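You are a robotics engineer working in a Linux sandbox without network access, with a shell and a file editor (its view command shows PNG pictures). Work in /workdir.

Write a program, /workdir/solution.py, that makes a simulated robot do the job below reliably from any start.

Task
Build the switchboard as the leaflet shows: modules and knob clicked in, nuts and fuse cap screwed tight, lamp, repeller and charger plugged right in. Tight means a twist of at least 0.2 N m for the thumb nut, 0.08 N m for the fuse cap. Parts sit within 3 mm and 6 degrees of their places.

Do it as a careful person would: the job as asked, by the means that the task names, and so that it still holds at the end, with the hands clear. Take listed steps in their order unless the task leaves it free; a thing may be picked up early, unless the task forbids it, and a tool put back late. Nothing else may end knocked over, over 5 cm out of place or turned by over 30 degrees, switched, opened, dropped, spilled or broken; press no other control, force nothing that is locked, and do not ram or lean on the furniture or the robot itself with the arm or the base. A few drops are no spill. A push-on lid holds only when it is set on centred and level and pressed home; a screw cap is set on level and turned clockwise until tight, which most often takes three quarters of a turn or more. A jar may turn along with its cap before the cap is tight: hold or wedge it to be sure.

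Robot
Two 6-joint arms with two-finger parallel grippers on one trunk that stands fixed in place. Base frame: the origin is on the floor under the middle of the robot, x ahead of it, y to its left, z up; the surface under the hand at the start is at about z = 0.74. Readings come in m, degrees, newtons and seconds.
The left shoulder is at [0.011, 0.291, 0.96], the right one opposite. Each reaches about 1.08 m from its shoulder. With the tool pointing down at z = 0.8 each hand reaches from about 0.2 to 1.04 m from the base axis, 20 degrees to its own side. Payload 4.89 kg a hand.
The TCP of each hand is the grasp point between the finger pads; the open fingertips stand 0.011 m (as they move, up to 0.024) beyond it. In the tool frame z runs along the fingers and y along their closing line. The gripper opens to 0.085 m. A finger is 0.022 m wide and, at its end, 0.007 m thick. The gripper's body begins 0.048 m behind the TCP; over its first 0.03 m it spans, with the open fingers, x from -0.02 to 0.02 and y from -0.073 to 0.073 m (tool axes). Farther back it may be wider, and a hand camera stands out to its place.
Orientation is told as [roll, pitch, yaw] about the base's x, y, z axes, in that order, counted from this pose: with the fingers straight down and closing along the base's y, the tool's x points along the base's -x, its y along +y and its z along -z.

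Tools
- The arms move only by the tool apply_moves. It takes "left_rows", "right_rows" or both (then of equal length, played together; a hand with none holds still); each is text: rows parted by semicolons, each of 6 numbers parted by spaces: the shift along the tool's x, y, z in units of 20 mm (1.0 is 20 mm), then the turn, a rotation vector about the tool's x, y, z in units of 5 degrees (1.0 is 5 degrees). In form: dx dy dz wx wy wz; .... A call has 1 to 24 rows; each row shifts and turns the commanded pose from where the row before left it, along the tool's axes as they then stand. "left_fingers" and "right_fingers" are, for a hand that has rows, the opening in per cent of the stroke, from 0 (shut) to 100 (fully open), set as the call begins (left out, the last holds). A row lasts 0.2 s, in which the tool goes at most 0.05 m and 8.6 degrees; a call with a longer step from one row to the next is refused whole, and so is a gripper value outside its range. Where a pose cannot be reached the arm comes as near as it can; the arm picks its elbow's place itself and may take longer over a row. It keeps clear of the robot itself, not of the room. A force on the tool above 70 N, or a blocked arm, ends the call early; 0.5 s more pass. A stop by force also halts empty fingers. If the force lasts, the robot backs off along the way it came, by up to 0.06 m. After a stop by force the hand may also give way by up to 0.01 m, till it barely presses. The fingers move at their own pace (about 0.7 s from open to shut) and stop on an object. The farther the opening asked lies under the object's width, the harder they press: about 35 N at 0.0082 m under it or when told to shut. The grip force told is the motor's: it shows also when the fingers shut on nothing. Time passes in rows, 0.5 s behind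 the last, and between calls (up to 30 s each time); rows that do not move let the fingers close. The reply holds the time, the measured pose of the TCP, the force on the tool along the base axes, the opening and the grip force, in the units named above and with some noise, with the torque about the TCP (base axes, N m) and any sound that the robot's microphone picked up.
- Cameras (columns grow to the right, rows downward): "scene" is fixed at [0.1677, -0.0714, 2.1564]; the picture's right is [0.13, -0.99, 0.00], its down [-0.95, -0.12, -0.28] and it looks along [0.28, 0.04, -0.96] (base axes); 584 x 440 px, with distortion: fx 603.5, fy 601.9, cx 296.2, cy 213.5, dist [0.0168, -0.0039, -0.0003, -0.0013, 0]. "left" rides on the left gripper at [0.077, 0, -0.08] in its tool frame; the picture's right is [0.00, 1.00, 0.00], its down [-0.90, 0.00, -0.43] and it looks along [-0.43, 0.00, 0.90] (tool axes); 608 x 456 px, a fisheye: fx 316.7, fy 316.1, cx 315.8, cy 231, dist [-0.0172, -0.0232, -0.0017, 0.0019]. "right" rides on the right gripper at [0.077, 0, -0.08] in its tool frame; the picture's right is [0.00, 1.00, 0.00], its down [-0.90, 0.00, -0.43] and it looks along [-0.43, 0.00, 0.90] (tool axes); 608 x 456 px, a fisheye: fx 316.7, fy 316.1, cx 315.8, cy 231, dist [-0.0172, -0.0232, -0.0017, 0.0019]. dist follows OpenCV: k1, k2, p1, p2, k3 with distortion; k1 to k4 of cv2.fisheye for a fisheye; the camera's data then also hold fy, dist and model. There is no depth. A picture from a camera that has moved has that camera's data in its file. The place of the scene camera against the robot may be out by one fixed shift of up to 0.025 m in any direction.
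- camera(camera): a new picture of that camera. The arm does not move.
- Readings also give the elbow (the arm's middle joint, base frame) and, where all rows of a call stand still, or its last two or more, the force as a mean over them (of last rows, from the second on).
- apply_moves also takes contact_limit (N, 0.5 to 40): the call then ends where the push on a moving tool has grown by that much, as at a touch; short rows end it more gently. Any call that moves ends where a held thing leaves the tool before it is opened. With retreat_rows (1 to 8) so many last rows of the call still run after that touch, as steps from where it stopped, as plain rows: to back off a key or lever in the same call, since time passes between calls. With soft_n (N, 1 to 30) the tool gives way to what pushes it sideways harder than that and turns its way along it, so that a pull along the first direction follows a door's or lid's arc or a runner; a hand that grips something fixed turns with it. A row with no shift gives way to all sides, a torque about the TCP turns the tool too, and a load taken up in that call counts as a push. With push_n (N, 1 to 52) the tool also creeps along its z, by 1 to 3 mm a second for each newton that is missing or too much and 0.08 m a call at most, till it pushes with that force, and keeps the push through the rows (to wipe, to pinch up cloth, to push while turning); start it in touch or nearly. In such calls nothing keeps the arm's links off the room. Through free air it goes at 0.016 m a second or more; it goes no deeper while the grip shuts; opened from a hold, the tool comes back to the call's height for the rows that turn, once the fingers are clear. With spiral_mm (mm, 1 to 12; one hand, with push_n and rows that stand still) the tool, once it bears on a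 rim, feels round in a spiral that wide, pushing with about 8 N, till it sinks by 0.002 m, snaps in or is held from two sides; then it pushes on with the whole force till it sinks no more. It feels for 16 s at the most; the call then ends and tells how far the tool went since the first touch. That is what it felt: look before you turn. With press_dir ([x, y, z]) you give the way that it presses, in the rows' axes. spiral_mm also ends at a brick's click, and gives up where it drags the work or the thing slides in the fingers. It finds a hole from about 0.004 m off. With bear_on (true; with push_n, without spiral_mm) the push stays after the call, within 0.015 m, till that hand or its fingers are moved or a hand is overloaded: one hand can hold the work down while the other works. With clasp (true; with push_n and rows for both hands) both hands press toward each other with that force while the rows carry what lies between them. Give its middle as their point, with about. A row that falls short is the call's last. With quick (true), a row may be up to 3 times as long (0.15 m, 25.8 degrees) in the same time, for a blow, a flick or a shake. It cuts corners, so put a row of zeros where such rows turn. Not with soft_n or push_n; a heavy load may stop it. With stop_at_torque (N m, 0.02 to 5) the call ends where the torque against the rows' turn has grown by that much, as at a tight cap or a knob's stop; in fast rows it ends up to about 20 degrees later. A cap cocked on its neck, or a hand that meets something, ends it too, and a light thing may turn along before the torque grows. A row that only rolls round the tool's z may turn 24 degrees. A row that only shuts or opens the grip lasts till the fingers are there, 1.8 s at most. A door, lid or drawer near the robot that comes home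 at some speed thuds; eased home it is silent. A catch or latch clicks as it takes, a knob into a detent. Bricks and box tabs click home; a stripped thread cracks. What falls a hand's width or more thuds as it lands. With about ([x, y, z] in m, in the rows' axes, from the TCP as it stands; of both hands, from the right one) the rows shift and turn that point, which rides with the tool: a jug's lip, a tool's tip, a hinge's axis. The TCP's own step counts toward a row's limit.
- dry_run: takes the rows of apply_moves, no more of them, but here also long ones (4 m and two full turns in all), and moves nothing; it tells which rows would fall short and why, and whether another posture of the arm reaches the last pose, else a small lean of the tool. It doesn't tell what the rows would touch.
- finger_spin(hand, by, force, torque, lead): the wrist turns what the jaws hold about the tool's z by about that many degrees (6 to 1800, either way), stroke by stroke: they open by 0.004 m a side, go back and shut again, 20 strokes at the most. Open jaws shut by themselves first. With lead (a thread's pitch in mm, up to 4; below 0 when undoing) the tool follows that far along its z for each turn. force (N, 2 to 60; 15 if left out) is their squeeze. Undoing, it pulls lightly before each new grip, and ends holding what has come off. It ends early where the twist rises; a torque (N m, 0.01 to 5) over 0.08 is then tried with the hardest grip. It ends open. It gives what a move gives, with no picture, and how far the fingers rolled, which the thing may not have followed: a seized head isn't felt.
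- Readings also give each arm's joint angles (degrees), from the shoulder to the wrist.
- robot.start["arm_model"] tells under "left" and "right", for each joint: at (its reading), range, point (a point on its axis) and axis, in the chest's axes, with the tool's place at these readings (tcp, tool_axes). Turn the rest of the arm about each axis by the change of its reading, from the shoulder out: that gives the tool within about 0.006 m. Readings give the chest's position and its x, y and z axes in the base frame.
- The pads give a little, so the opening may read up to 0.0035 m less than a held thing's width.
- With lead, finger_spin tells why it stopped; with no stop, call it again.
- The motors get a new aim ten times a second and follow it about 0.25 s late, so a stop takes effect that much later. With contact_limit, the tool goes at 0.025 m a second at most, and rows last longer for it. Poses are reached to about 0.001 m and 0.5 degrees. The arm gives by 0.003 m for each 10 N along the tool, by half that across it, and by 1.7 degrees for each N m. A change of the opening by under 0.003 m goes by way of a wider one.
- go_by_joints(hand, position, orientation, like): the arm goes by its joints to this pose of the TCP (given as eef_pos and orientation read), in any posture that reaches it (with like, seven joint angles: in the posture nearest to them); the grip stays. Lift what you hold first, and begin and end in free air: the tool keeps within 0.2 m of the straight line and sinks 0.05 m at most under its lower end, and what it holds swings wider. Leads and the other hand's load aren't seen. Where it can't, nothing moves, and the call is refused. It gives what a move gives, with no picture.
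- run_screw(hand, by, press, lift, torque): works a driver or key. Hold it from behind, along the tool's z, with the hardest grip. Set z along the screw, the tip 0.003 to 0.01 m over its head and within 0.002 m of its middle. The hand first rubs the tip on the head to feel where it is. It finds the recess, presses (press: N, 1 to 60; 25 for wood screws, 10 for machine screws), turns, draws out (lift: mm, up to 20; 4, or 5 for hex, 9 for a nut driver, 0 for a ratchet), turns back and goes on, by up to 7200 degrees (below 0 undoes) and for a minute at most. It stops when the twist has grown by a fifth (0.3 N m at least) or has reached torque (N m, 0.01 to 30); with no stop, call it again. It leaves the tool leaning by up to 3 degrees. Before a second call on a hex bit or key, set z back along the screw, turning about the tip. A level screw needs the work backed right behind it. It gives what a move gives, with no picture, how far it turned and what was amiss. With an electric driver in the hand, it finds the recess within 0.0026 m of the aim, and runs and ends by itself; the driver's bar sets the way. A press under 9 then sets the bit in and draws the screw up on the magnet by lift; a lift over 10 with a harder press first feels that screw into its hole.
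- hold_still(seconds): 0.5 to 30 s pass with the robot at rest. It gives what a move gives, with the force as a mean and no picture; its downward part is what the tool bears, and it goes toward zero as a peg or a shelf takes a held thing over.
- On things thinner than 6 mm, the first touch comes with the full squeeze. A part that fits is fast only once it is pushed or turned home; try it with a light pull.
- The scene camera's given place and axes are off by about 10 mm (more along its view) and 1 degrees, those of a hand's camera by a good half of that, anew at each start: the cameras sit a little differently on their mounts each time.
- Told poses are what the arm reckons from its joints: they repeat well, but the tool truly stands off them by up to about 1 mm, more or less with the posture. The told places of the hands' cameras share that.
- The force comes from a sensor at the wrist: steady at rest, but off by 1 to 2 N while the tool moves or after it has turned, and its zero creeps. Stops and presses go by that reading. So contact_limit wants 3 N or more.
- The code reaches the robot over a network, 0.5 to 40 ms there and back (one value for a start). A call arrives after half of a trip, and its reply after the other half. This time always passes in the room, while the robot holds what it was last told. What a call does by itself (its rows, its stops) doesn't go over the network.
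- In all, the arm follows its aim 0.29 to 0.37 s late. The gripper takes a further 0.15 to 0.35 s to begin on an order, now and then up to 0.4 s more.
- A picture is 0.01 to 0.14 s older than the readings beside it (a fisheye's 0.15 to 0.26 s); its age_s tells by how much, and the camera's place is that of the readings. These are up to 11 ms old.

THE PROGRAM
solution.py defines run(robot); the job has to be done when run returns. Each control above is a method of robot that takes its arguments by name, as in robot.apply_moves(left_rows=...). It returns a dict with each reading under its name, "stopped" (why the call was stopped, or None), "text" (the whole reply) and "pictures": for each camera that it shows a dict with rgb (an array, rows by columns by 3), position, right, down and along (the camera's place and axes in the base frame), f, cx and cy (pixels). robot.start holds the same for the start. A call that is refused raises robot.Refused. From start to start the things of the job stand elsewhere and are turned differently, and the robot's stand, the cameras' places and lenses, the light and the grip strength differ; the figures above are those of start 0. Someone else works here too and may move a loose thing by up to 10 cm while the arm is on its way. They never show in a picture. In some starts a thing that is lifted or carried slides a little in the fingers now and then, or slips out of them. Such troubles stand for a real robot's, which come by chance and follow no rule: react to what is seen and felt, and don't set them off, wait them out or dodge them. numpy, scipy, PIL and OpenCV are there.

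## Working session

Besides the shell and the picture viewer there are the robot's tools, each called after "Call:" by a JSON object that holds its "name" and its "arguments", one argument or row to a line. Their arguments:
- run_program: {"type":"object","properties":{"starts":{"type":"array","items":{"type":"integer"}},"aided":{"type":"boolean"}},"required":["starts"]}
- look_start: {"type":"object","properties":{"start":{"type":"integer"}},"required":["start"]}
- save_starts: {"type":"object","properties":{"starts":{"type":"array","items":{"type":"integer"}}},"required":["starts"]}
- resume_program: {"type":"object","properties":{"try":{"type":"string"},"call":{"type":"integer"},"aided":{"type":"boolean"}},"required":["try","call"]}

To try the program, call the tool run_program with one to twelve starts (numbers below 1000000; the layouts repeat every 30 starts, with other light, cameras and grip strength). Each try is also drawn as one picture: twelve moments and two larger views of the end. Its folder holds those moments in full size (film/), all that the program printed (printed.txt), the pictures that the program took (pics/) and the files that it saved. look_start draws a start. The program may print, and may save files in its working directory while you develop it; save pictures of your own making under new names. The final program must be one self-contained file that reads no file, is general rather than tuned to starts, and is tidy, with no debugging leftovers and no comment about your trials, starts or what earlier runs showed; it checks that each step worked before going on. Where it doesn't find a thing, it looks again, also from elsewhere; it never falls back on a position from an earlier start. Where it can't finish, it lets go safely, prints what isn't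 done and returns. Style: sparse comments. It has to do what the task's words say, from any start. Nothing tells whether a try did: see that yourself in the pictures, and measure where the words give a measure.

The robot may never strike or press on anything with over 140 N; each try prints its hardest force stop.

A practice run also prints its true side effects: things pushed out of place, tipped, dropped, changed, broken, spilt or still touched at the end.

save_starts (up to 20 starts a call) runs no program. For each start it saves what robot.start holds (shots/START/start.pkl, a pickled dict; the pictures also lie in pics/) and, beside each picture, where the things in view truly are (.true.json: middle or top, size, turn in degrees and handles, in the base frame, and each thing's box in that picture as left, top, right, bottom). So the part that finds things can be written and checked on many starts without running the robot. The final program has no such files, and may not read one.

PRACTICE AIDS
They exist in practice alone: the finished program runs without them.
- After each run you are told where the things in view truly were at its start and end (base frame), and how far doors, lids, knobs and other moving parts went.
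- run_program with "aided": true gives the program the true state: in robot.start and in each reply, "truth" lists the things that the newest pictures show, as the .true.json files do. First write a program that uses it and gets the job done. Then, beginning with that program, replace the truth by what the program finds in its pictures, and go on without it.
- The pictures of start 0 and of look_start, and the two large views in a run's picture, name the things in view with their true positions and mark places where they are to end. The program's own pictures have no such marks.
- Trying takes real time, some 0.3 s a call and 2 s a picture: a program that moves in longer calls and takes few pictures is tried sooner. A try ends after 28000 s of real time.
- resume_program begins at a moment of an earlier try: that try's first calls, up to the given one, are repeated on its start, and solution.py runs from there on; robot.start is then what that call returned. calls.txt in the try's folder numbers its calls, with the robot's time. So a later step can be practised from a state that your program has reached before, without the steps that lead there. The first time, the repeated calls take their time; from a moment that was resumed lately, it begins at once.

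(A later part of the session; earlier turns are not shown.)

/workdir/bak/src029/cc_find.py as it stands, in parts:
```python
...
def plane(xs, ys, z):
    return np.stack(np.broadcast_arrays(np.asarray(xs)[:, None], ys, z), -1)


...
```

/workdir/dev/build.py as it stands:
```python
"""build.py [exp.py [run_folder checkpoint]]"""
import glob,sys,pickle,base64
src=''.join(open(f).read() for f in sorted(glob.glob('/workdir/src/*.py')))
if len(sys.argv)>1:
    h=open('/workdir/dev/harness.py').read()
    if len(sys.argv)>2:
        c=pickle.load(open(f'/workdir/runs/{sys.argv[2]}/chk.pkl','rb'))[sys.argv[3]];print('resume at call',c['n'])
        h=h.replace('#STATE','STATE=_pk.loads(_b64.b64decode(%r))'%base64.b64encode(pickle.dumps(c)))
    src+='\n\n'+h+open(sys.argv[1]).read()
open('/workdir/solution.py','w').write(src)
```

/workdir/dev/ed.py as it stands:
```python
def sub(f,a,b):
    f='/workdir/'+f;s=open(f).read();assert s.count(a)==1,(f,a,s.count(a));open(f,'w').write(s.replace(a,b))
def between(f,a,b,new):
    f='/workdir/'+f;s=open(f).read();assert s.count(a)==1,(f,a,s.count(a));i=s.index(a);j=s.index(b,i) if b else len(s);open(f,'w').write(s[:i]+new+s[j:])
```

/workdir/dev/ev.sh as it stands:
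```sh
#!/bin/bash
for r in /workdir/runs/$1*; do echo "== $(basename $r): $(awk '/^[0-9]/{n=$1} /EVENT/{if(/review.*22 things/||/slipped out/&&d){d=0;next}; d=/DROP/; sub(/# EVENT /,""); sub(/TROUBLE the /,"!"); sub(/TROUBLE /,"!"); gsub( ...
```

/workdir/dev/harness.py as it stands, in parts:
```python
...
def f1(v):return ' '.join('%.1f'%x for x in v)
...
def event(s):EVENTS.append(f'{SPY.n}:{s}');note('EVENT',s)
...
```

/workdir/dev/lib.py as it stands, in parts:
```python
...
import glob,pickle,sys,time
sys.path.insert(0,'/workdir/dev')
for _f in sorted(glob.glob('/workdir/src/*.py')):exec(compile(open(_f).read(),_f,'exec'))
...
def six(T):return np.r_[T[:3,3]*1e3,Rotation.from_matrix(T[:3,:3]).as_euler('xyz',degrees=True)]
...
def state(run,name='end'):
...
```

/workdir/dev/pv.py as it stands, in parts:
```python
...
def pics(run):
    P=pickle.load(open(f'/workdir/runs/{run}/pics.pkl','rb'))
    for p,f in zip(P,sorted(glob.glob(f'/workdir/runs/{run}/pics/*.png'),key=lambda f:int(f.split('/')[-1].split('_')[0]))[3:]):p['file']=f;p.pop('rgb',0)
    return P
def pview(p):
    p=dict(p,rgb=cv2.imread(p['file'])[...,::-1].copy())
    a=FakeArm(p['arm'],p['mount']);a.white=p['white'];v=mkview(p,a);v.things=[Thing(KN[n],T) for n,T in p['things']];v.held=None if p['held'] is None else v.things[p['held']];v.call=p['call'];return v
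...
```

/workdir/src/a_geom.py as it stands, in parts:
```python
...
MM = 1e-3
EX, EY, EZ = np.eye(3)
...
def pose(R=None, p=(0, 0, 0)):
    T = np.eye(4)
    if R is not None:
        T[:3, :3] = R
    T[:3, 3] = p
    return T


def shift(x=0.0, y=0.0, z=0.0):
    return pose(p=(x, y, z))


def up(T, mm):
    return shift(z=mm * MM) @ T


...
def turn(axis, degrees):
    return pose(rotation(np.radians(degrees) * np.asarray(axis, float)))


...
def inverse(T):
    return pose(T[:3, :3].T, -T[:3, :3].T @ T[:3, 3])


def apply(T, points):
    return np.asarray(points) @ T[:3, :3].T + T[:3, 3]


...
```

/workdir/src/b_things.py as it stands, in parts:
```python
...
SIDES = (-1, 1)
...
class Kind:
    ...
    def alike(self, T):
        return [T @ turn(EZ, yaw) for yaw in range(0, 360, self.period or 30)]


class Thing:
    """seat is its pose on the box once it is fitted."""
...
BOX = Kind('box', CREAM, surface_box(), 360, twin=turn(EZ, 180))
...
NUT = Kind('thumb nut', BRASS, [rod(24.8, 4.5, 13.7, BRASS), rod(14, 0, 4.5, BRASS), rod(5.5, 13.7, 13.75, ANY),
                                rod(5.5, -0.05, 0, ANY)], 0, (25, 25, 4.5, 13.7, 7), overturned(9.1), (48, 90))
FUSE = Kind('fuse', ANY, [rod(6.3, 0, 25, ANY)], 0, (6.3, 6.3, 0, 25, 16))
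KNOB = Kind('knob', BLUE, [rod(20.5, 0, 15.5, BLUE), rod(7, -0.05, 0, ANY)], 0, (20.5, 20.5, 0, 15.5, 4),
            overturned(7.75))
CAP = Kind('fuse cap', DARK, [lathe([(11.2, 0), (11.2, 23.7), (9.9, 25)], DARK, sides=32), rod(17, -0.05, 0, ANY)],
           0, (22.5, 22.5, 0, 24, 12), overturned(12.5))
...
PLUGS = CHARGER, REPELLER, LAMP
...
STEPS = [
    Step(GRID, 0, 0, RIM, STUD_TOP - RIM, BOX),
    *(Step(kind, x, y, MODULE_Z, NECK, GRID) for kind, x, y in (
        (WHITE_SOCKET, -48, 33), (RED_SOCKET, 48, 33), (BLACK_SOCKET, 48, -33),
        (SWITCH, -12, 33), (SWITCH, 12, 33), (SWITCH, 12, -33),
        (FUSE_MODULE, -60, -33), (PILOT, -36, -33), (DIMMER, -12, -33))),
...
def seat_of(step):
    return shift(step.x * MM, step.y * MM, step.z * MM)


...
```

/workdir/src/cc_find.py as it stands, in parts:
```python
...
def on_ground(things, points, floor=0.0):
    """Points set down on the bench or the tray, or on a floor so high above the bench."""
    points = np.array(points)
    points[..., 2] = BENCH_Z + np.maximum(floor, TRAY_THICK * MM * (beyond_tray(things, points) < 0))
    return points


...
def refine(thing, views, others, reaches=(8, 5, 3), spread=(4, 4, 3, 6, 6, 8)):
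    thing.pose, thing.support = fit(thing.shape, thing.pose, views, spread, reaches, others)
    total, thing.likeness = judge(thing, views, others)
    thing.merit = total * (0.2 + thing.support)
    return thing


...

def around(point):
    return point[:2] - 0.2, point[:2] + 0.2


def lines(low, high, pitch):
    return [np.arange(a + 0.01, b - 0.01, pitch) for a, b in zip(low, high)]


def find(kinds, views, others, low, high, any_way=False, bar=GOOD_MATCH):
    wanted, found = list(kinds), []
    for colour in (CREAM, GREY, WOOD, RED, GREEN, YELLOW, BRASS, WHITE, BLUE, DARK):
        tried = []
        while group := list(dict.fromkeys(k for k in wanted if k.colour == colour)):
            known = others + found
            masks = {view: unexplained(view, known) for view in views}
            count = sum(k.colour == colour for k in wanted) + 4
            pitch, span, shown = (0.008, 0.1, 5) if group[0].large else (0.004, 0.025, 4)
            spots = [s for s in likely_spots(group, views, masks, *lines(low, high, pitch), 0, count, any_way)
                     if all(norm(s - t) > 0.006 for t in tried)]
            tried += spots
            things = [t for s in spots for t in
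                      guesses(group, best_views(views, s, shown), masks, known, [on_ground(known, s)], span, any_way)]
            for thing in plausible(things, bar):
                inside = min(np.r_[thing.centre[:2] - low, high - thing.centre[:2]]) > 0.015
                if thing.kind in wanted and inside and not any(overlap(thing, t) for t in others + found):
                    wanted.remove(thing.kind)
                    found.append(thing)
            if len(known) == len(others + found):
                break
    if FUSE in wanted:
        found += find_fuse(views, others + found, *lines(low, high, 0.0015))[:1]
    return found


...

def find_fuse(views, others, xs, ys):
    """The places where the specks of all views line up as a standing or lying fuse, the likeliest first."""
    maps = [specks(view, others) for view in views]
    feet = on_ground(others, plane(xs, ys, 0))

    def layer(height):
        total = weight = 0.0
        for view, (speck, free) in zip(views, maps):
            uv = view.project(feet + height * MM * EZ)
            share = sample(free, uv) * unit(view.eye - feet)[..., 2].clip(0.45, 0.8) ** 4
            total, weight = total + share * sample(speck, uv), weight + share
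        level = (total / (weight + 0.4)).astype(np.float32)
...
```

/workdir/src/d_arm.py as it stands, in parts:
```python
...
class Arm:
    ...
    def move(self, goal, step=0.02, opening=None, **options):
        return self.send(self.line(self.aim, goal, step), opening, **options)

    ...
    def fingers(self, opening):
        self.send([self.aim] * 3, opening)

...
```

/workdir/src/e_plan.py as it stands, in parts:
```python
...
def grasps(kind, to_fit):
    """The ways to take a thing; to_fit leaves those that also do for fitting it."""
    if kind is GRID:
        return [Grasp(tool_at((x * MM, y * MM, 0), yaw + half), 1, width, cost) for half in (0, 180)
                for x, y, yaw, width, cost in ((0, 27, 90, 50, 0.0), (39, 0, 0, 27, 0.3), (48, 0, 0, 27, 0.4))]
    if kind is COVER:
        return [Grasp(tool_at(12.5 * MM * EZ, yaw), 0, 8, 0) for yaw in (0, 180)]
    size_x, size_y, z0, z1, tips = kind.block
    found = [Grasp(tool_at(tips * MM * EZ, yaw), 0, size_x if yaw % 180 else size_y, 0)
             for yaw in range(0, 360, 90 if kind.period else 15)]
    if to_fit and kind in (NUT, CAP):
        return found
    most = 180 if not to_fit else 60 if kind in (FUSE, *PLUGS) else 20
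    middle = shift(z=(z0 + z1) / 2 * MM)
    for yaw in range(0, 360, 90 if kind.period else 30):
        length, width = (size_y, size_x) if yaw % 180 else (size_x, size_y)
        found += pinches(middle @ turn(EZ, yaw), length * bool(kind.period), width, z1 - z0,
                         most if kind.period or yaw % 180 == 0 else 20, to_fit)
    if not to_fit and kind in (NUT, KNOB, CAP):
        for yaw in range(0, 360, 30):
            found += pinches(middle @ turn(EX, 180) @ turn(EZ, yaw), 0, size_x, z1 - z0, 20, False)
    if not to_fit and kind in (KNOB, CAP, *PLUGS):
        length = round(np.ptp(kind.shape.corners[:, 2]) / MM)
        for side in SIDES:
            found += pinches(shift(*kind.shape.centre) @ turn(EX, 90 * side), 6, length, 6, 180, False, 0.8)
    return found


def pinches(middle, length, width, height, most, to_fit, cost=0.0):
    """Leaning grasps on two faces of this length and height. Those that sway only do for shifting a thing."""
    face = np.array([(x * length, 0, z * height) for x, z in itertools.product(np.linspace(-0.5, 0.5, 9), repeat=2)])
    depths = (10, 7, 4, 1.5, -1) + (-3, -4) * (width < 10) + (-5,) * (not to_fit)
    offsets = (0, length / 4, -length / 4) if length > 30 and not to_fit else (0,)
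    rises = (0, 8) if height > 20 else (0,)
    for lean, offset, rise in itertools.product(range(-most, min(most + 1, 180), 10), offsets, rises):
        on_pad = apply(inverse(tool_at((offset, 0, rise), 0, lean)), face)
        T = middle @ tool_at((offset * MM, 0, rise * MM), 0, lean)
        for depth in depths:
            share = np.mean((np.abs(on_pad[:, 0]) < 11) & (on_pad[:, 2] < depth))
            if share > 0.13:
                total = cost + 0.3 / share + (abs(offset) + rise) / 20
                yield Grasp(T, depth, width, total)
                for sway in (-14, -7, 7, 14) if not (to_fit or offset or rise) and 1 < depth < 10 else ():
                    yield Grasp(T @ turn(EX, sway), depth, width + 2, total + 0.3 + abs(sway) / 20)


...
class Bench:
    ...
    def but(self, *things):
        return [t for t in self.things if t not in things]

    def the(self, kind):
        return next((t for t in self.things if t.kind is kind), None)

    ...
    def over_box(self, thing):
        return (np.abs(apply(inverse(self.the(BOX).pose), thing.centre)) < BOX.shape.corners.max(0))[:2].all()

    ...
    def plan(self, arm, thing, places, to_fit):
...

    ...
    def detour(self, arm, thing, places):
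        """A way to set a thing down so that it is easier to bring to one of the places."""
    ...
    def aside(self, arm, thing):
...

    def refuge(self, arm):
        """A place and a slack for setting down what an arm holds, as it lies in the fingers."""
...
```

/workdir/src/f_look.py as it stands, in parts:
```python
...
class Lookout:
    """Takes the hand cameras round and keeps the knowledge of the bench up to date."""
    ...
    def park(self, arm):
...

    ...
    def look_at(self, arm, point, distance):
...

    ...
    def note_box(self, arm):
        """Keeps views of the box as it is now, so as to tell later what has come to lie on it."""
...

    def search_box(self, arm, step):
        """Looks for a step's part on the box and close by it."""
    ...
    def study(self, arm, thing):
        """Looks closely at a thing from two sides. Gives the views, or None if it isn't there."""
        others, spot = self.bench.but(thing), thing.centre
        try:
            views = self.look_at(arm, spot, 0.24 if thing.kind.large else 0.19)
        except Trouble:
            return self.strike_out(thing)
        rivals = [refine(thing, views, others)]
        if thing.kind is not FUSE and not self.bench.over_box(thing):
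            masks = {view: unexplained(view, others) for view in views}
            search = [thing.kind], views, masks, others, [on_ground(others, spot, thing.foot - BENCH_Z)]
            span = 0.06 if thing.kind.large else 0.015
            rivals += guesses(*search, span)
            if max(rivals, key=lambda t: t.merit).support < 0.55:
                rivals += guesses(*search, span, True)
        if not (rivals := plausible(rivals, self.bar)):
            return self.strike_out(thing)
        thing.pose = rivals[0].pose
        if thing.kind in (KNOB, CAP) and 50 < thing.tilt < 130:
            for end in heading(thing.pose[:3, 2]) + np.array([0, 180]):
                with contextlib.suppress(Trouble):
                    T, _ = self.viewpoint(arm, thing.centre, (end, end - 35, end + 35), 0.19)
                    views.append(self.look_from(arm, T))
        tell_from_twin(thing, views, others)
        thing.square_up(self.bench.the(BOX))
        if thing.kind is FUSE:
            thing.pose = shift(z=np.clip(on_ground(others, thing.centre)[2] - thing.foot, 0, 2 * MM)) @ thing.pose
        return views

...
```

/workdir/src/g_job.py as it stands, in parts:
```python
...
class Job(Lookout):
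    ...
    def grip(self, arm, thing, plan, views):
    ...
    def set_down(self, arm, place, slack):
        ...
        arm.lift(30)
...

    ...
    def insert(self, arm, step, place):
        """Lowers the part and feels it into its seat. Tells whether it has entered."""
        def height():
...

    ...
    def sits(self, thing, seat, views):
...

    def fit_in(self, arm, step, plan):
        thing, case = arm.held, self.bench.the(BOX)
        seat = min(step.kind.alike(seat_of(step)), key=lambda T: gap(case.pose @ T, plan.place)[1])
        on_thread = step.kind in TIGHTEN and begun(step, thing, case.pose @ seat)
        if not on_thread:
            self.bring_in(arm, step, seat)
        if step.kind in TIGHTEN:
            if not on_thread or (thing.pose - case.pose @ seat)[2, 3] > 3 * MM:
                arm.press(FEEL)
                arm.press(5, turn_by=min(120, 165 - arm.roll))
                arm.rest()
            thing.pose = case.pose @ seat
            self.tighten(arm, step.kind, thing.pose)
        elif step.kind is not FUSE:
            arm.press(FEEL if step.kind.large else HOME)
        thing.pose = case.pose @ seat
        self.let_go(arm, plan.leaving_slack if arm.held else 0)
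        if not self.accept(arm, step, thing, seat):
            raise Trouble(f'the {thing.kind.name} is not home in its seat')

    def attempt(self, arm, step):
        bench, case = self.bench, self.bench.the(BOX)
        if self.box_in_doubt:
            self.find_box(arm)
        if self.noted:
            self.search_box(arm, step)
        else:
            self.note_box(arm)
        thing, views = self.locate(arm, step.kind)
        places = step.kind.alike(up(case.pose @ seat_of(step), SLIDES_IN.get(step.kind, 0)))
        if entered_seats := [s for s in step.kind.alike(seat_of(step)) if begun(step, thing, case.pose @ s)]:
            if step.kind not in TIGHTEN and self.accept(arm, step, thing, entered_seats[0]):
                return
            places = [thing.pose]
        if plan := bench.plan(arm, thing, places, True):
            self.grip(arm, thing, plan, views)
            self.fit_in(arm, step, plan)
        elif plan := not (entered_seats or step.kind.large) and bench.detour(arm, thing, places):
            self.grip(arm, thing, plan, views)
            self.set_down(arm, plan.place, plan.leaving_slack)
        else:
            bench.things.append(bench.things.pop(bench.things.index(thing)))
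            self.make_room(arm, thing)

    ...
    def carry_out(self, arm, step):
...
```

View /workdir/view/a.png

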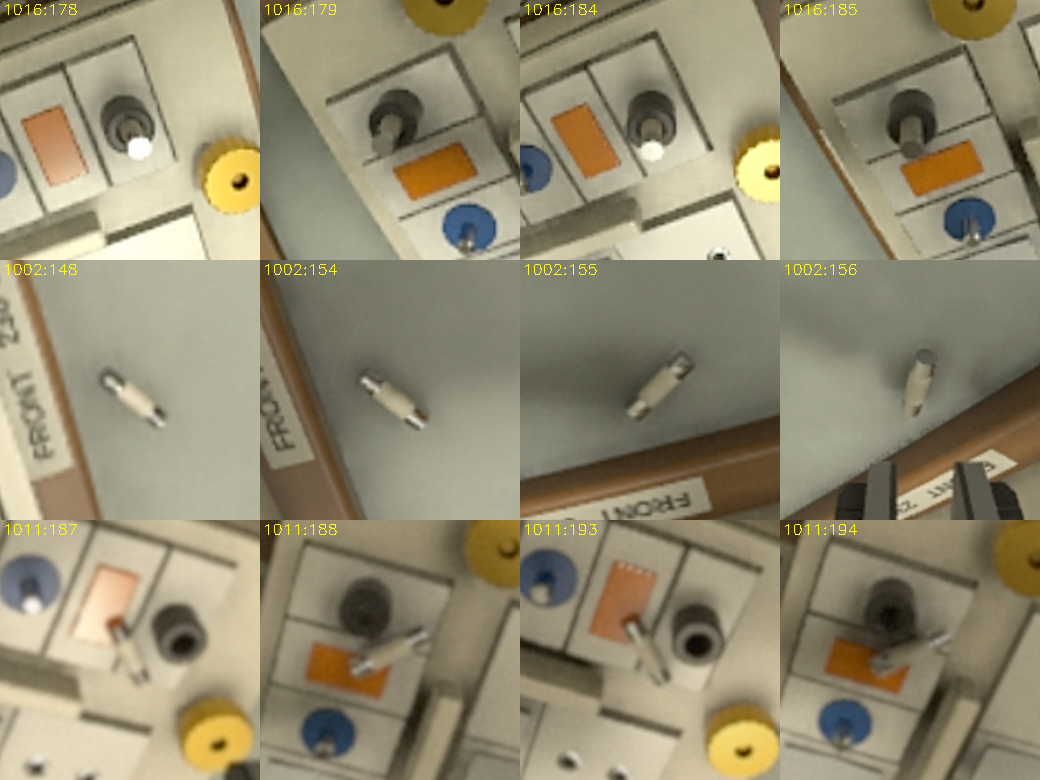

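```bash
cd /workdir && python - <<'E'
import sys;sys.path.insert(0,'/workdir/dev')
from ed import *
between('src/e_plan.py',"    most = 180 if not to_fit","    for lean, offset, rise in",'''    most = 180 if not to_fit else 60 if kind in (FUSE, *PLUGS) else 20
    middle = shift(z=(z0 + z1) / 2 * MM)
    pinch = functools.partial(pinches, to_fit=to_fit, thin=kind is FUSE)
    for yaw in range(0, 360, 90 if kind.period else 30):
        length, width = (size_y, size_x) if yaw % 180 else (size_x, size_y)
        found += pinch(middle @ turn(EZ, yaw), length * bool(kind.period), width, z1 - z0,
                       most if kind.period or yaw % 180 == 0 else 20)
    if not to_fit and kind in (NUT, KNOB, CAP):
        for yaw in range(0, 360, 30):
            found += pinch(middle @ turn(EX, 180) @ turn(EZ, yaw), 0, size_x, z1 - z0, 20)
    if not to_fit and kind in (FUSE, KNOB, CAP, *PLUGS):
        length = round(np.ptp(kind.shape.corners[:, 2]) / MM)
        for side in SIDES:
            found += pinch(shift(*kind.shape.centre) @ turn(EX, 90 * side), 6, length, 6, 180, cost=0.8)
    return found


def pinches(middle, length, width, height, most, to_fit, thin, cost=0.0):
    """Leaning grasps on two faces of this length and height. Those that sway only do for shifting a thing."""
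    face = np.array([(x * length, 0, z * height) for x, z in itertools.product(np.linspace(-0.5, 0.5, 9), repeat=2)])
    depths = (10, 7, 4, 1.5, -1) + (-3, -4) * thin + (-5,) * (not to_fit)
    offsets = (0,) + (length / 4, -length / 4) * (length > 30 and not to_fit)
    rises = (0, 8, -8, 16, -16) if thin and not to_fit else (0, 8) if height > 20 else (0,)
''')
sub('src/e_plan.py',"(abs(offset) + rise) / 20","(abs(offset) + abs(rise)) / 20")
sub('src/cc_find.py',"def around(point):\n    return point[:2] - 0.2, point[:2] + 0.2","def around(point, reach=0.2):\n    return point[:2] - reach, point[:2] + reach")
sub('src/f_look.py',"""        rivals = [refine(thing, views, others)]
        if thing.kind is not FUSE and not self.bench.over_box(thing):
""","""        grounded = not self.bench.over_box(thing)
        if grounded and thing.kind is FUSE and thing.tilt > 20:
            thing.pose = [*find_fuse(views, others, *around(spot, 0.05)), thing][0].pose
        rivals = [refine(thing, views, others)]
        if grounded and thing.kind is not FUSE:
""")
sub('src/cc_find.py',"find_fuse(views, others + found, *lines(low, high, 0.0015))","find_fuse(views, others + found, low, high)")
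sub('src/cc_find.py',"def find_fuse(views, others, xs, ys):","def find_fuse(views, others, low, high):")
sub('src/cc_find.py',"    feet = on_ground(others, plane(xs, ys, 0))","    xs, ys = lines(low, high, 1.5 * MM)\n    feet = on_ground(others, plane(xs, ys, 0))")
sub('src/g_job.py',"""        if self.noted:
            self.search_box(arm, step)
        else:
            self.note_box(arm)
""","""        if not self.noted:
            self.note_box(arm)
        elif step.kind is FUSE and self.fuse_fell_in(arm, step):
            return
        else:
            self.search_box(arm, step)
""")
sub('src/g_job.py',"    def fit_in(","""    def fuse_fell_in(self, arm, step):
        bench, case, seat = self.bench, self.bench.the(BOX), seat_of(step)
        fuse = Thing(FUSE, case.pose @ seat)
        if self.sits(fuse, seat, self.look_at(arm, case.centre, 0.27)):
            bench.things = [*bench.but(bench.the(FUSE)), fuse]
            fuse.seat, self.done[step] = seat, fuse
        return step in self.done

    def fit_in(""")
E
cat > dev/t22.py <<'E'
from pv import *
for run in '035_start99','041_start1011':
    j=state(run);b=j.bench;t=b.the(FUSE);arm=j.right;t0=time.time()
    print(six(inverse(b.the(BOX).pose)@t.pose),apply(inverse(b.the(BOX).pose),t.centre)*1e3,len(grasps(FUSE,False)))
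    places=FUSE.alike(up(b.the(BOX).pose@seat_of(STEPS[13]),6))
    for p in b.plan(arm,t,places,True),b.detour(arm,t,places),b.aside(arm,t):print(p and (round(p.cost,2),p.grasp.width,p.slack,six(p.grasp.pose)),round(time.time()-t0))
for run,ids,spot in('041_start1002',(154,155),(568,-53,742)),('041_start1005',(151,152),(578,-140,755)):
    P=pics(run);b=state(run,'s13').bench
    for t in find_fuse([pview(P[i]) for i in ids],b.but(b.the(FUSE)),*around(np.array(spot)*MM,.05)):print(run,t.centre*1e3,t.tilt,t.merit)
E
python dev/t22.py 2>&1 | grep -v Gimbal
```

```text
[ -88.32  -15.51   68.11   -0.13  -67.41 -164.1 ] [-77.22 -12.37  72.91] 7390
None 18
None 18
(np.float64(5.89), 6.3, 1.5, array([ 17.62,   0.  ,  38.67, 180.  , -60.  , 180.  ])) 18
[-56.12 -12.98  74.37 -27.41 -89.88 161.41] [-47.44 -21.97  74.39] 7390
None 9
(np.float64(1.24), 25, 6, array([ 22.5,   0. ,  12.5, -90. ,   0. ,  90. ])) 9
(np.float64(1.24), 25, 6, array([ 22.5,   0. ,  12.5, -90. ,   0. ,  90. ])) 9
041_start1002 [567.7  -54.85 742.76] 89.84837756624674 0.08864912090115093
041_start1005 [ 580.15 -144.32  750.55] 89.96613926512147 0.11883077297780362
```

```bash
cd /workdir && cat > dev/e14.py <<'E'
# drops over the box of nuts, fuse (thrice), knob, cap, plugs; goes on after a failure
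STRICT=True
_go=Lookout.go;_R={};_SEEN=set()
def _g(j,arm,goal,opening=None):
    if arm.held and _sys._getframe(1).f_code.co_name=='take_aim':
        step=_sys._getframe(1).f_locals['step']
        rng=_R.setdefault(0,np.random.default_rng(int(j.robot.start['pictures']['scene']['rgb'].sum())))
        if step not in _SEEN and STEPS.index(step)>11:
            _SEEN.add(step);c=j.bench.the(BOX).pose
            d=apply(c,np.array([rng.uniform(-85,85),rng.uniform(-50,50),0])*MM)-(c@seat_of(step))[:3,3]
            _go(j,arm,shift(d[0],d[1],.012+.04*(step.kind in PLUGS[1:]))@goal);t=arm.held;w=arm.width
            event('DROP %s at %s'%(t.kind.name,f1(apply(inverse(c),(arm.tool@arm.hold)[:3,3])*1e3)))
            arm.held=None;arm.fingers(w+8);arm.move(up(arm.aim,35));arm.held=t;arm.fingers(0)
    return _go(j,arm,goal,opening)
Lookout.go=_g
_mr=Job.make_room;_F=collections.Counter()
def _m(j,arm,t):
    _F[t.kind]+=1
    if _F[t.kind]>3:raise RuntimeError('stuck')
    return _mr(j,arm,t)
Job.make_room=_m
def _work(j):
    if j.done:return
    b=j.bench;bad=set()
    for i in[*range(13),13,13,13,*range(14,19)]:
        s=STEPS[i];arm=j.left if s.kind.large else j.right
        if i in bad:continue
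        if s in j.done:
            t=j.done.pop(s);t.seat=None;views=j.look_at(arm,t.centre,.19)
            j.grip(arm,t,b.plan(arm,t,[up(t.pose,30)],True),views);j.set_down(arm,*b.refuge(arm));_SEEN.discard(s)
        try:j.carry_out(arm,s)
        except (Trouble,RuntimeError) as e:print('FAIL',s.kind.name,e);event('FAIL');bad.add(i);j.doubts=[]
        if i in(0,9,10,18):j.park(arm)
Job.work=_work
E
python dev/build.py dev/e14.py
```

```text
(no output)
```

Call:
{"name": "run_program", "arguments": {
  "starts": [1020,1022,1023,1026,1027,1030,1039,1045],
  "aided": true
}}

```text
start 1020: the program ran to its end; ended at 2505 s after 1030 calls; force stops 0; side effects: none; picture: runs/042_start1020/film.png
truly, at the start (base frame, m): surface box middle [0.463, 0.035, 0.777], turned 125.0 degrees; module grid middle [0.498, 0.312, 0.756], turned 24.0 degrees; cover plate middle [0.703, 0.383, 0.772], turned -80.0 degrees; cartridge fuse middle [0.573, -0.447, 0.752], turned -96.0 degrees; socket module middle [0.688, -0.17, 0.764], turned -90.0 degrees; switch module middle [0.603, -0.155, 0.766], turned -90.0 degrees; switch module middle [0.603, -0.199, 0.766], turned -90.0 degrees; socket module middle [0.688, -0.245, 0.764], turned -90.0 degrees; fuse module middle [0.603, -0.243, 0.77], turned -90.0 degrees; pilot module middle [0.603, -0.287, 0.765], turned -90.0 degrees; dimmer module middle [0.603, -0.331, 0.771], turned -90.0 degrees; switch module middle [0.637, -0.455, 0.758], turned -14.0 degrees; socket module middle [0.688, -0.32, 0.764], turned -90.0 degrees; thumb nut middle [0.523, -0.165, 0.755], turned -90.0 degrees; thumb nut middle [0.457, -0.199, 0.747], turned -158.0 degrees; fuse cap middle [0.511, -0.342, 0.76],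 turned 31.0 degrees
truly, at the end (base frame, m): surface box middle [0.462, 0.035, 0.777], turned 125.0 degrees; module grid middle [0.462, 0.035, 0.792], turned 126.0 degrees; cover plate middle [0.463, 0.034, 0.81], turned -54.0 degrees; cartridge fuse middle [0.524, 0.005, 0.823], turned 153.0 degrees; socket module middle [0.463, -0.023, 0.794], turned -55.0 degrees; switch module middle [0.429, 0.026, 0.795], turned -54.0 degrees; switch module middle [0.442, 0.006, 0.796], turned 125.0 degrees; socket module middle [0.407, 0.055, 0.794], turned -55.0 degrees; fuse module middle [0.524, 0.005, 0.8], turned 126.0 degrees; pilot module middle [0.51, 0.025, 0.795], turned -54.0 degrees; dimmer module middle [0.496, 0.045, 0.8], turned -54.0 degrees; switch module middle [0.482, 0.064, 0.795], turned 126.0 degrees; socket module middle [0.461, 0.093, 0.794], turned -54.0 degrees; thumb nut middle [0.514, -0.039, 0.812], turned -54.0 degrees; thumb nut middle [0.41, 0.108, 0.812], turned -79.0 degrees; fuse cap middle [0.524, 0.006, 0.827], turned 27.0 degrees
All parts are fitted.
calls 1030 pics 277 real 3004 cpu 198 55 events MB 397

start 1022: the program ran to its end; ended at 2838 s after 1174 calls; force stops 0; side effects: none; picture: runs/042_start1022/film.png
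truly, at the start (base frame, m): surface box middle [0.644, 0.039, 0.777], turned -95.0 degrees; module grid middle [0.497, 0.332, 0.755], turned -178.0 degrees; cover plate middle [0.721, 0.348, 0.772], turned -89.0 degrees; cartridge fuse middle [0.474, -0.409, 0.752], turned -96.0 degrees; socket module middle [0.688, -0.17, 0.764], turned -90.0 degrees; switch module middle [0.603, -0.155, 0.766], turned -90.0 degrees; switch module middle [0.516, -0.207, 0.766], turned 138.0 degrees; socket module middle [0.697, -0.247, 0.764], turned -109.0 degrees; fuse module middle [0.603, -0.243, 0.77], turned -90.0 degrees; pilot module middle [0.603, -0.287, 0.765], turned -90.0 degrees; dimmer module middle [0.543, -0.334, 0.771], turned -180.0 degrees; switch module middle [0.653, -0.428, 0.758], turned -26.0 degrees; socket module middle [0.688, -0.32, 0.764], turned -90.0 degrees; thumb nut middle [0.449, -0.127, 0.747], turned -26.0 degrees; thumb nut middle [0.435, -0.182, 0.747], turned 112.0 degrees; fuse cap middle [0.354, -0.192, 0.752], turned -115.0 degrees
truly, at the end (base frame, m): surface box middle [0.638, 0.04, 0.777], turned -94.0 degrees; module grid middle [0.637, 0.04, 0.792], turned -94.0 degrees; cover plate middle [0.637, 0.04, 0.81], turned 86.0 degrees; socket module middle [0.674, 0.086, 0.794], turned -94.0 degrees; switch module middle [0.671, 0.05, 0.795], turned -94.0 degrees; switch module middle [0.67, 0.026, 0.795], turned -94.0 degrees; socket module middle [0.667, -0.01, 0.794], turned -94.0 degrees; fuse module middle [0.608, 0.103, 0.8], turned -93.0 degrees; pilot module middle [0.607, 0.079, 0.794], turned -94.0 degrees; dimmer module middle [0.606, 0.055, 0.8], turned -95.0 degrees; switch module middle [0.604, 0.031, 0.795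], turned -94.0 degrees; socket module middle [0.601, -0.005, 0.794], turned -94.0 degrees; thumb nut middle [0.631, -0.049, 0.812], turned 16.0 degrees; thumb nut middle [0.644, 0.13, 0.812], turned 57.0 degrees; fuse cap middle [0.608, 0.102, 0.827], turned 46.0 degrees; dimmer knob middle [0.606, 0.055, 0.821], turned 128.0 degrees
All parts are fitted.
calls 1174 pics 314 real 3357 cpu 287 69 events MB 407

start 1023: the program ran to its end; ended at 2392 s after 918 calls; force stops 0; side effects: none; picture: runs/042_start1023/film.png
truly, at the start (base frame, m): surface box middle [0.458, -0.094, 0.777], turned -8.0 degrees; module grid middle [0.479, 0.22, 0.755], turned 8.0 degrees; cover plate middle [0.803, 0.286, 0.759], turned -172.0 degrees; cartridge fuse middle [0.535, -0.534, 0.752], turned 173.0 degrees; socket module middle [0.688, -0.27, 0.764], turned -90.0 degrees; switch module middle [0.603, -0.255, 0.766], turned -90.0 degrees; switch module middle [0.603, -0.299, 0.766], turned -90.0 degrees; socket module middle [0.703, -0.336, 0.764], turned 89.0 degrees; fuse module middle [0.603, -0.343, 0.77], turned -90.0 degrees; pilot module middle [0.603, -0.387, 0.765], turned -90.0 degrees; dimmer module middle [0.565, -0.458, 0.771], turned -149.0 degrees; switch module middle [0.604, -0.533, 0.758], turned -83.0 degrees; socket module middle [0.688, -0.42, 0.764], turned -90.0 degrees; thumb nut middle [0.431, -0.253, 0.747], turned 62.0 degrees; thumb nut middle [0.519, -0.344, 0.755], turned -19.0 degrees; fuse cap middle [0.486, -0.459, 0.76], turned -3.0 degrees
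truly, at the end (base frame, m): surface box middle [0.457, -0.096, 0.777], turned -7.0 degrees; module grid middle [0.456, -0.095, 0.792], turned -7.0 degrees; cover plate middle [0.457, -0.096, 0.81], turned 173.0 degrees; cartridge fuse middle [0.509, -0.104, 0.808], turned -77.0 degrees; socket module middle [0.413, -0.056, 0.794], turned -7.0 degrees; switch module middle [0.464, -0.129, 0.795], turned 173.0 degrees; switch module middle [0.472, -0.064, 0.795], turned -7.0 degrees; socket module middle [0.508, -0.068, 0.794], turned 173.0 degrees; fuse module middle [0.392, -0.121, 0.799], turned -6.0 degrees; pilot module middle [0.416, -0.123, 0.794], turned -7.0 degrees; dimmer module middle [0.44, -0.126, 0.8], turned 173.0 degrees; switch module middle [0.448, -0.061, 0.795], turned -7.0 degrees; socket module middle [0.5, -0.134, 0.794], turned -7.0 degrees; thumb nut middle [0.546, -0.107, 0.812], turned -70.0 degrees; thumb nut middle [0.367, -0.085, 0.812], turned 46.0 degrees; fuse cap middle [0.392, -0.121, 0.827], turned 59.0 degrees
FAIL fuse stuck
Not fitted: fuse
calls 918 pics 256 real 2993 cpu 287 59 events MB 404

start 1026: the program ran to its end; ended at 2757 s after 1042 calls; force stops 0; side effects: none; picture: runs/042_start1026/film.png
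truly, at the start (base frame, m): surface box middle [0.452, -0.012, 0.777], turned -141.0 degrees; module grid middle [0.44, 0.284, 0.753], turned -136.0 degrees; cover plate middle [0.705, 0.392, 0.759], turned 13.0 degrees; cartridge fuse middle [0.44, -0.509, 0.752], turned -166.0 degrees; socket module middle [0.688, -0.22, 0.764], turned -90.0 degrees; switch module middle [0.603, -0.205, 0.766], turned -90.0 degrees; switch module middle [0.603, -0.249, 0.766], turned -90.0 degrees; socket module middle [0.709, -0.289, 0.764], turned -15.0 degrees; fuse module middle [0.617, -0.293, 0.77], turned -70.0 degrees; pilot module middle [0.603, -0.337, 0.765], turned -90.0 degrees; dimmer module middle [0.603, -0.381, 0.771], turned -90.0 degrees; switch module middle [0.603, -0.425, 0.766], turned -90.0 degrees; socket module middle [0.688, -0.37, 0.764], turned -90.0 degrees; thumb nut middle [0.443, -0.201, 0.747], turned 68.0 degrees; thumb nut middle [0.536, -0.278, 0.755], turned -86.0 degrees; fuse cap middle [0.521, -0.332, 0.76], turned 128.0 degrees
truly, at the end (base frame, m): surface box middle [0.451, -0.014, 0.777], turned -141.0 degrees; module grid middle [0.451, -0.014, 0.792], turned -141.0 degrees; cover plate middle [0.451, -0.014, 0.81], turned 39.0 degrees; cartridge fuse middle [0.47, 0.018, 0.813], turned -46.0 degrees; socket module middle [0.509, -0.01, 0.794], turned -141.0 degrees; switch module middle [0.481, -0.032, 0.795], turned -140.0 degrees; switch module middle [0.462, -0.047, 0.795], turned -141.0 degrees; socket module middle [0.434, -0.07, 0.794], turned 39.0 degrees; fuse module middle [0.476, 0.049, 0.799], turned 40.0 degrees; pilot module middle [0.458, 0.034, 0.794], turned 40.0 degrees; dimmer module middle [0.439, 0.018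, 0.8], turned 40.0 degrees; switch module middle [0.421, 0.003, 0.795], turned 39.0 degrees; socket module middle [0.393, -0.019, 0.794], turned 39.0 degrees; thumb nut middle [0.381, -0.071, 0.812], turned 45.0 degrees; thumb nut middle [0.521, 0.043, 0.812], turned -108.0 degrees; fuse cap middle [0.476, 0.049, 0.827], turned 99.0 degrees
FAIL fuse stuck
Not fitted: fuse
calls 1042 pics 300 real 3397 cpu 371 76 events MB 404

start 1027: the program ran to its end; ended at 3214 s after 1240 calls; force stops 0; side effects: none; picture: runs/042_start1027/film.png
truly, at the start (base frame, m): surface box middle [0.565, 0.035, 0.777], turned -90.0 degrees; module grid middle [0.593, 0.383, 0.757], turned 111.0 degrees; cover plate middle [0.826, 0.363, 0.772], turned -90.0 degrees; cartridge fuse middle [0.59, -0.366, 0.76], turned 56.0 degrees; socket module middle [0.788, -0.17, 0.764], turned -90.0 degrees; switch module middle [0.681, -0.132, 0.766], turned -112.0 degrees; switch module middle [0.703, -0.199, 0.766], turned -90.0 degrees; socket module middle [0.788, -0.245, 0.764], turned -90.0 degrees; fuse module middle [0.682, -0.248, 0.77], turned 95.0 degrees; pilot module middle [0.703, -0.287, 0.765], turned -90.0 degrees; dimmer module middle [0.703, -0.331, 0.771], turned -90.0 degrees; switch module middle [0.702, -0.426, 0.758], turned -152.0 degrees; socket module middle [0.788, -0.32, 0.764], turned -90.0 degrees; thumb nut middle [0.499, -0.137, 0.747], turned -172.0 degrees; thumb nut middle [0.469, -0.186, 0.747], turned -19.0 degrees; fuse cap middle [0.427, -0.293, 0.752], turned -53.0 degrees
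truly, at the end (base frame, m): surface box middle [0.564, 0.031, 0.777], turned -91.0 degrees; module grid middle [0.564, 0.032, 0.792], turned -91.0 degrees; cover plate middle [0.564, 0.032, 0.81], turned 89.0 degrees; cartridge fuse middle [0.582, -0.048, 0.808], turned 81.0 degrees; socket module middle [0.598, 0.079, 0.794], turned -91.0 degrees; switch module middle [0.597, 0.019, 0.795], turned -91.0 degrees; switch module middle [0.598, 0.043, 0.795], turned -91.0 degrees; socket module middle [0.596, -0.017, 0.794], turned -91.0 degrees; fuse module middle [0.533, 0.093, 0.799], turned -92.0 degrees; pilot module middle [0.533, 0.069, 0.794], turned 90.0 degrees; dimmer module middle [0.532, 0.045, 0.8], turned 88.0 degrees; switch module middle [0.531, 0.021, 0.796], turned -91.0 degrees; socket module middle [0.53, -0.015, 0.794], turned -91.0 degrees; thumb nut middle [0.566, 0.121, 0.812], turned 134.0 degrees; thumb nut middle [0.562, -0.059, 0.812], turned -144.0 degrees; fuse cap middle [0.533, -0.03, 0.823], turned -48.0 degrees
FAIL fuse not found thrice
FAIL fuse cap not found thrice
FAIL charger same trouble thrice
FAIL lamp the lamp cannot be brought upright
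Not fitted: fuse, fuse cap, charger, lamp
calls 1240 pics 340 real 3693 cpu 511 106 events MB 402

start 1030: the program ran to its end; ended at 2853 s after 1116 calls; force stops 0; side effects: none; picture: runs/042_start1030/film.png
truly, at the start (base frame, m): surface box middle [0.562, 0.025, 0.777], turned 8.0 degrees; module grid middle [0.574, 0.308, 0.755], turned 155.0 degrees; cover plate middle [0.821, 0.319, 0.772], turned -93.0 degrees; cartridge fuse middle [0.588, -0.399, 0.76], turned 118.0 degrees; socket module middle [0.788, -0.17, 0.764], turned -90.0 degrees; switch module middle [0.691, -0.133, 0.766], turned 80.0 degrees; switch module middle [0.703, -0.199, 0.766], turned -90.0 degrees; socket module middle [0.788, -0.245, 0.764], turned -90.0 degrees; fuse module middle [0.703, -0.243, 0.77], turned -90.0 degrees; pilot module middle [0.703, -0.287, 0.765], turned -90.0 degrees; dimmer module middle [0.703, -0.331, 0.771], turned -90.0 degrees; switch module middle [0.697, -0.394, 0.766], turned 75.0 degrees; socket module middle [0.788, -0.32, 0.764], turned -90.0 degrees; thumb nut middle [0.627, -0.192, 0.755], turned 58.0 degrees; thumb nut middle [0.477, -0.204, 0.747], turned -74.0 degrees; fuse cap middle [0.599, -0.34, 0.76], turned -105.0 degrees
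truly, at the end (base frame, m): surface box middle [0.558, 0.021, 0.777], turned 8.0 degrees; module grid middle [0.558, 0.021, 0.792], turned 7.0 degrees; cover plate middle [0.558, 0.021, 0.81], turned -173.0 degrees; cartridge fuse middle [0.535, 0.006, 0.813], turned 72.0 degrees; socket module middle [0.506, 0.048, 0.794], turned 7.0 degrees; switch module middle [0.566, 0.056, 0.795], turned 7.0 degrees; switch module middle [0.542, 0.053, 0.796], turned -173.0 degrees; socket module middle [0.601, 0.06, 0.794], turned 8.0 degrees; fuse module middle [0.502, -0.019, 0.799], turned -173.0 degrees; pilot module middle [0.526, -0.016, 0.794], turned -172.0 degrees; dimmer module middle [0.55, -0.013, 0.8], turned 8.0 degrees; switch module middle [0.574, -0.01, 0.796], turned 7.0 degrees; socket module middle [0.61, -0.005, 0.794], turned 8.0 degrees; thumb nut middle [0.469, 0.009, 0.812], turned 5.0 degrees; thumb nut middle [0.648, 0.033, 0.812], turned -96.0 degrees; fuse cap middle [0.502, -0.019, 0.827], turned -135.0 degrees
FAIL fuse stuck
FAIL lamp not found thrice
Not fitted: fuse, lamp
calls 1116 pics 323 real 3348 cpu 359 86 events MB 405

start 1039: the program ran to its end; ended at 2849 s after 1167 calls; force stops 0; side effects: none; picture: runs/042_start1039/film.png
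truly, at the start (base frame, m): surface box middle [0.607, 0.035, 0.777], turned -150.0 degrees; module grid middle [0.526, 0.36, 0.755], turned 36.0 degrees; cover plate middle [0.772, 0.346, 0.772], turned -88.0 degrees; cartridge fuse middle [0.56, -0.485, 0.752], turned -94.0 degrees; socket module middle [0.738, -0.17, 0.764], turned -90.0 degrees; switch module middle [0.653, -0.155, 0.766], turned -90.0 degrees; switch module middle [0.653, -0.199, 0.766], turned -90.0 degrees; socket module middle [0.738, -0.245, 0.764], turned -90.0 degrees; fuse module middle [0.653, -0.243, 0.77], turned -90.0 degrees; pilot module middle [0.653, -0.287, 0.765], turned -90.0 degrees; dimmer module middle [0.643, -0.344, 0.771], turned -157.0 degrees; switch module middle [0.653, -0.489, 0.758], turned -174.0 degrees; socket module middle [0.769, -0.363, 0.764], turned -106.0 degrees; thumb nut middle [0.534, -0.147, 0.755], turned 135.0 degrees; thumb nut middle [0.537, -0.215, 0.755], turned 177.0 degrees; fuse cap middle [0.59, -0.363, 0.76], turned -147.0 degrees
truly, at the end (base frame, m): surface box middle [0.606, 0.034, 0.777], turned -150.0 degrees; module grid middle [0.606, 0.033, 0.792], turned -150.0 degrees; cover plate middle [0.606, 0.034, 0.81], turned -150.0 degrees; socket module middle [0.664, 0.029, 0.794], turned -150.0 degrees; switch module middle [0.578, 0.056, 0.796], turned -150.0 degrees; switch module middle [0.632, 0.011, 0.795], turned -150.0 degrees; socket module middle [0.581, -0.019, 0.794], turned -150.0 degrees; fuse module middle [0.641, 0.092, 0.8], turned -149.0 degrees; pilot module middle [0.62, 0.08, 0.794], turned -149.0 degrees; dimmer module middle [0.599, 0.068, 0.8], turned -150.0 degrees; switch module middle [0.612,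 -0.001, 0.795], turned 30.0 degrees; socket module middle [0.547, 0.038, 0.794], turned -150.0 degrees; thumb nut middle [0.528, -0.011, 0.812], turned -165.0 degrees; thumb nut middle [0.684, 0.08, 0.812], turned 125.0 degrees; fuse cap middle [0.641, 0.092, 0.827], turned -159.0 degrees; dimmer knob middle [0.599, 0.068, 0.821], turned -112.0 degrees
All parts are fitted.
calls 1167 pics 315 real 3260 cpu 302 72 events MB 422

start 1045: the program ran to its end; ended at 3176 s after 1307 calls; force stops 0; side effects: none; picture: runs/042_start1045/film.png
truly, at the start (base frame, m): surface box middle [0.635, 0.038, 0.777], turned 148.0 degrees; module grid middle [0.575, 0.313, 0.756], turned 180.0 degrees; cover plate middle [0.768, 0.349, 0.772], turned -87.0 degrees; cartridge fuse middle [0.528, -0.42, 0.752], turned 59.0 degrees; socket module middle [0.717, -0.171, 0.764], turned -106.0 degrees; switch module middle [0.653, -0.155, 0.766], turned -90.0 degrees; switch module middle [0.625, -0.194, 0.766], turned -88.0 degrees; socket module middle [0.738, -0.245, 0.764], turned -90.0 degrees; fuse module middle [0.653, -0.243, 0.77], turned -90.0 degrees; pilot module middle [0.653, -0.287, 0.765], turned -90.0 degrees; dimmer module middle [0.653, -0.331, 0.771], turned -90.0 degrees; switch module middle [0.628, -0.386, 0.766], turned -12.0 degrees; socket module middle [0.738, -0.32, 0.764], turned -90.0 degrees; thumb nut middle [0.509, -0.218, 0.747], turned 125.0 degrees; thumb nut middle [0.573, -0.225, 0.755], turned -90.0 degrees; fuse cap middle [0.547, -0.334, 0.76], turned 8.0 degrees
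truly, at the end (base frame, m): surface box middle [0.633, 0.037, 0.777], turned 148.0 degrees; module grid middle [0.633, 0.037, 0.792], turned 148.0 degrees; cover plate middle [0.633, 0.037, 0.81], turned 149.0 degrees; cartridge fuse middle [0.702, 0.034, 0.822], turned -179.0 degrees; socket module middle [0.657, -0.016, 0.794], turned -31.0 degrees; switch module middle [0.64, 0.071, 0.795], turned 148.0 degrees; switch module middle [0.626, 0.002, 0.795], turned 148.0 degrees; socket module middle [0.575, 0.034, 0.794], turned -32.0 degrees; fuse module middle [0.702, 0.034, 0.799], turned 149.0 degrees; pilot module middle [0.681, 0.046, 0.794], turned -32.0 degrees; dimmer module middle [0.661, 0.059, 0.8], turned -32.0 degrees; switch module middle [0.606, 0.015, 0.795], turned -32.0 degrees; socket module middle [0.61, 0.09, 0.794], turned -32.0 degrees; thumb nut middle [0.556, 0.085, 0.812], turned 124.0 degrees; thumb nut middle [0.71, -0.01, 0.812], turned -142.0 degrees; fuse cap middle [0.578, 0.113, 0.817], turned -16.0 degrees
FAIL fuse cap not found thrice
Not fitted: fuse cap
calls 1307 pics 362 real 3762 cpu 346 96 events MB 403
```

```bash
cd /workdir && dev/ev.sh 042 4500 | sed -E 's/[0-9]+:box -?[0-9][^;]*; //g; s/([0-9]+:rev 2[01]; )+/rev; /g' | cut -c1-1100
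```

```text
== 042_start1020: 198:detour switch; 395:DROP nut; 462:DROP fuse; 472:does not sit fuse; 540:DROP fuse; 550:does not sit fuse; 616:DROP fuse; 626:does not sit fuse; 669:!knob has moved; 676:gone knob; 692:DROP knob; 719:detour knob; 771:DROP fuse cap; 837:DROP charger; 859:detour charger; 902:detour repeller; 928:DROP repeller; 987:DROP lamp; 998:box None; 
== 042_start1022: 229:gone fuse module; 391:DROP nut; 413:detour nut; 474:DROP fuse; 484:does not sit fuse; 500:detour fuse; 516:does not sit fuse; 570:DROP fuse; 580:does not sit fuse; 647:DROP fuse; 657:does not sit fuse; 679:!fingers missed the fuse; 686:does not sit fuse; 712:does not sit fuse; 716:does not sit fuse; 716:!fuse is not home in its seat; 723:does not sit fuse; 731:detour fuse FAILS; 752:does not sit fuse; 789:DROP knob; 848:DROP fuse cap; 875:detour fuse cap; 898:detour fuse cap; 952:detour charger; 980:DROP charger; 1021:does not sit charger; 1041:DROP repeller; 1063:detour repeller; 1114:DROP lamp; 1136:detour lamp; 
== 042_start1023: 101:!red socket slipped out; 402:DROP nut; 424:detour nut; 440:detour nut; 500:DROP fuse; 510:does not sit fuse; 526:detour fuse FAILS; 530:!fuse cannot be taken; 537:does not sit fuse; 545:detour fuse FAILS; 549:!fuse cannot be taken; 556:does not sit fuse; 564:detour fuse FAILS; 568:!fuse cannot be taken; 575:does not sit fuse; 583:detour fuse FAILS; 583:FAIL; 600:DROP knob; 657:DROP fuse cap; 713:detour charger; 739:DROP charger; 785:prod charger -> 11; 801:DROP repeller; 823:detour repeller; 876:DROP lamp; 
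== 042_start1026: 379:DROP nut; 445:DROP fuse; 455:does not sit fuse; 521:DROP fuse; 531:does not sit fuse; 547:detour fuse FAILS; 551:!fuse cannot be taken; 558:does not sit fuse; 566:detour fuse FAILS; 570:!fuse cannot be taken; 577:does not sit fuse; 585:detour fuse FAILS; 589:!fuse cannot be taken; 596:does not sit fuse; 604:detour fuse FAILS; 604:FAIL; 620:DROP knob; 647:!something is in the way of the fingers; 658:detour knob; 708:DROP fuse cap; 735:detour fuse cap; 797:DROP charger; 856:DROP repeller; 913:DROP lamp; 923:box None; rev; 979:detour lamp; 985:!something is in the way of the fingers; 992:detour lamp; 997:!something is in the way of the fingers; 1004:detour lamp; 
== 042_start1027: 341:!nut has moved; 348:gone nut; 400:DROP nut; 467:DROP fuse; 477:does not sit fuse; 543:DROP fuse; 553:does not sit fuse; 557:box None; rev; 577:gone fuse; rev; 606:gone fuse; rev; 626:gone fuse; rev; 642:!fuse is not to be found; 645:FAIL; 662:DROP knob; rev; 719:DROP fuse cap; 729:box None; rev; 790:!fuse cap is not to be found; 793:FAIL; 801:detour charger; 825:DROP charger; rev; 847:detour charger; 872:!arm fell short; 892:!arm fell short; 912:!arm fell short; 918:FAIL; 934:DROP repeller; rev; 979:prod repeller -> 10; 979:prod red socket -> 10; 984:prod switch -> 10; 989:prod switch -> 10; 993:prod black socket -> 11; 1009:DROP lamp; 1019:box None; rev; 1031:detour lamp; 1047:detour lamp; 1063:detour lamp; 1079:detour lamp; 1095:detour lamp; 1111:detour lamp; 1128:detour lamp; 1145:detour lamp; 1161:detour lamp; 1177:detour lamp; 1193:detour lamp; 1209:detour lamp; 1226:detour lamp; 1239:FAIL; 
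== 042_start1030: 378:DROP nut; 445:DROP fuse; 455:does not sit fuse; 520:DROP fuse; 530:does not sit fuse; 596:DROP fuse; 606:does not sit fuse; 622:detour fuse FAILS; 626:!fuse cannot be taken; 633:does not sit fuse; 641:detour fuse FAILS; 645:!fuse cannot be taken; 652:does not sit fuse; 660:detour fuse FAILS; 664:!fuse cannot be taken; 671:does not sit fuse; 679:detour fuse FAILS; 679:FAIL; 687:detour knob; 711:DROP knob; 739:!something is in the way of the fingers; 755:!something is in the way of the fingers; 766:detour knob; 815:DROP fuse cap; 871:detour charger; 897:DROP charger; 925:!something is in the way of the fingers; 959:detour repeller; 985:DROP repeller; 1041:DROP lamp; 1051:box None; rev; 1112:!lamp is not to be found; 1115:FAIL; 
== 042_start1039: 173:detour switch; 394:DROP nut; 462:DROP fuse; 472:does not sit fuse; 538:DROP fuse; 548:does not sit fuse; 564:detour fuse; 582:does not sit fuse; 635:DROP fuse; 645:does not sit fuse; 667:!fingers missed the fuse; 674:does not sit fuse; 688:!fingers missed the fuse; 695:does not sit fuse; 703:detour fuse; 710:!fingers missed the fuse; 717:does not sit fuse; 725:detour fuse FAILS; 729:!fuse cannot be taken; 736:does not sit fuse; 744:detour fuse; 760:does not sit fuse; 796:DROP knob; 853:DROP fuse cap; 863:box None; 875:detour fuse cap; 896:detour fuse cap; 948:detour charger; 976:DROP charger; 999:detour charger; 1050:DROP repeller; 1107:DROP lamp; 1129:detour lamp; 
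== 042_start1045: 96:!red socket has moved; 103:gone red socket; 403:DROP nut; 474:DROP fuse; 484:does not sit fuse; 550:DROP fuse; 560:does not sit fuse; 626:DROP fuse; 636:does not sit fuse; 652:detour fuse; 668:does not sit fuse; 704:DROP knob; 731:detour knob; 753:detour knob; 803:DROP fuse cap; 813:box None; rev; 846:detour fuse cap; 853:!fingers missed the fuse cap; 862:detour fuse cap FAILS; 883:gone fuse cap; rev; 941:!fuse cap is not to be found; 944:FAIL; 962:DROP charger; 973:box None; rev; 985:detour charger; 1012:!charger has slid too far in the fingers; 1037:no entry charger; 1045:no entry charger; 1048:!charger has slid too far in the fingers; 1060:!charger has moved; 1092:prod charger -> 10; 1092:prod black socket -> 10; 1095:!arm fell short; 1111:!something is in the way of the fingers; 1128:!something is in the way of the fingers; 1163:prod charger -> 10; 1163:!charger is not home in its seat; 1209:DROP repeller; rev; 1266:DROP lamp; rev; 
```

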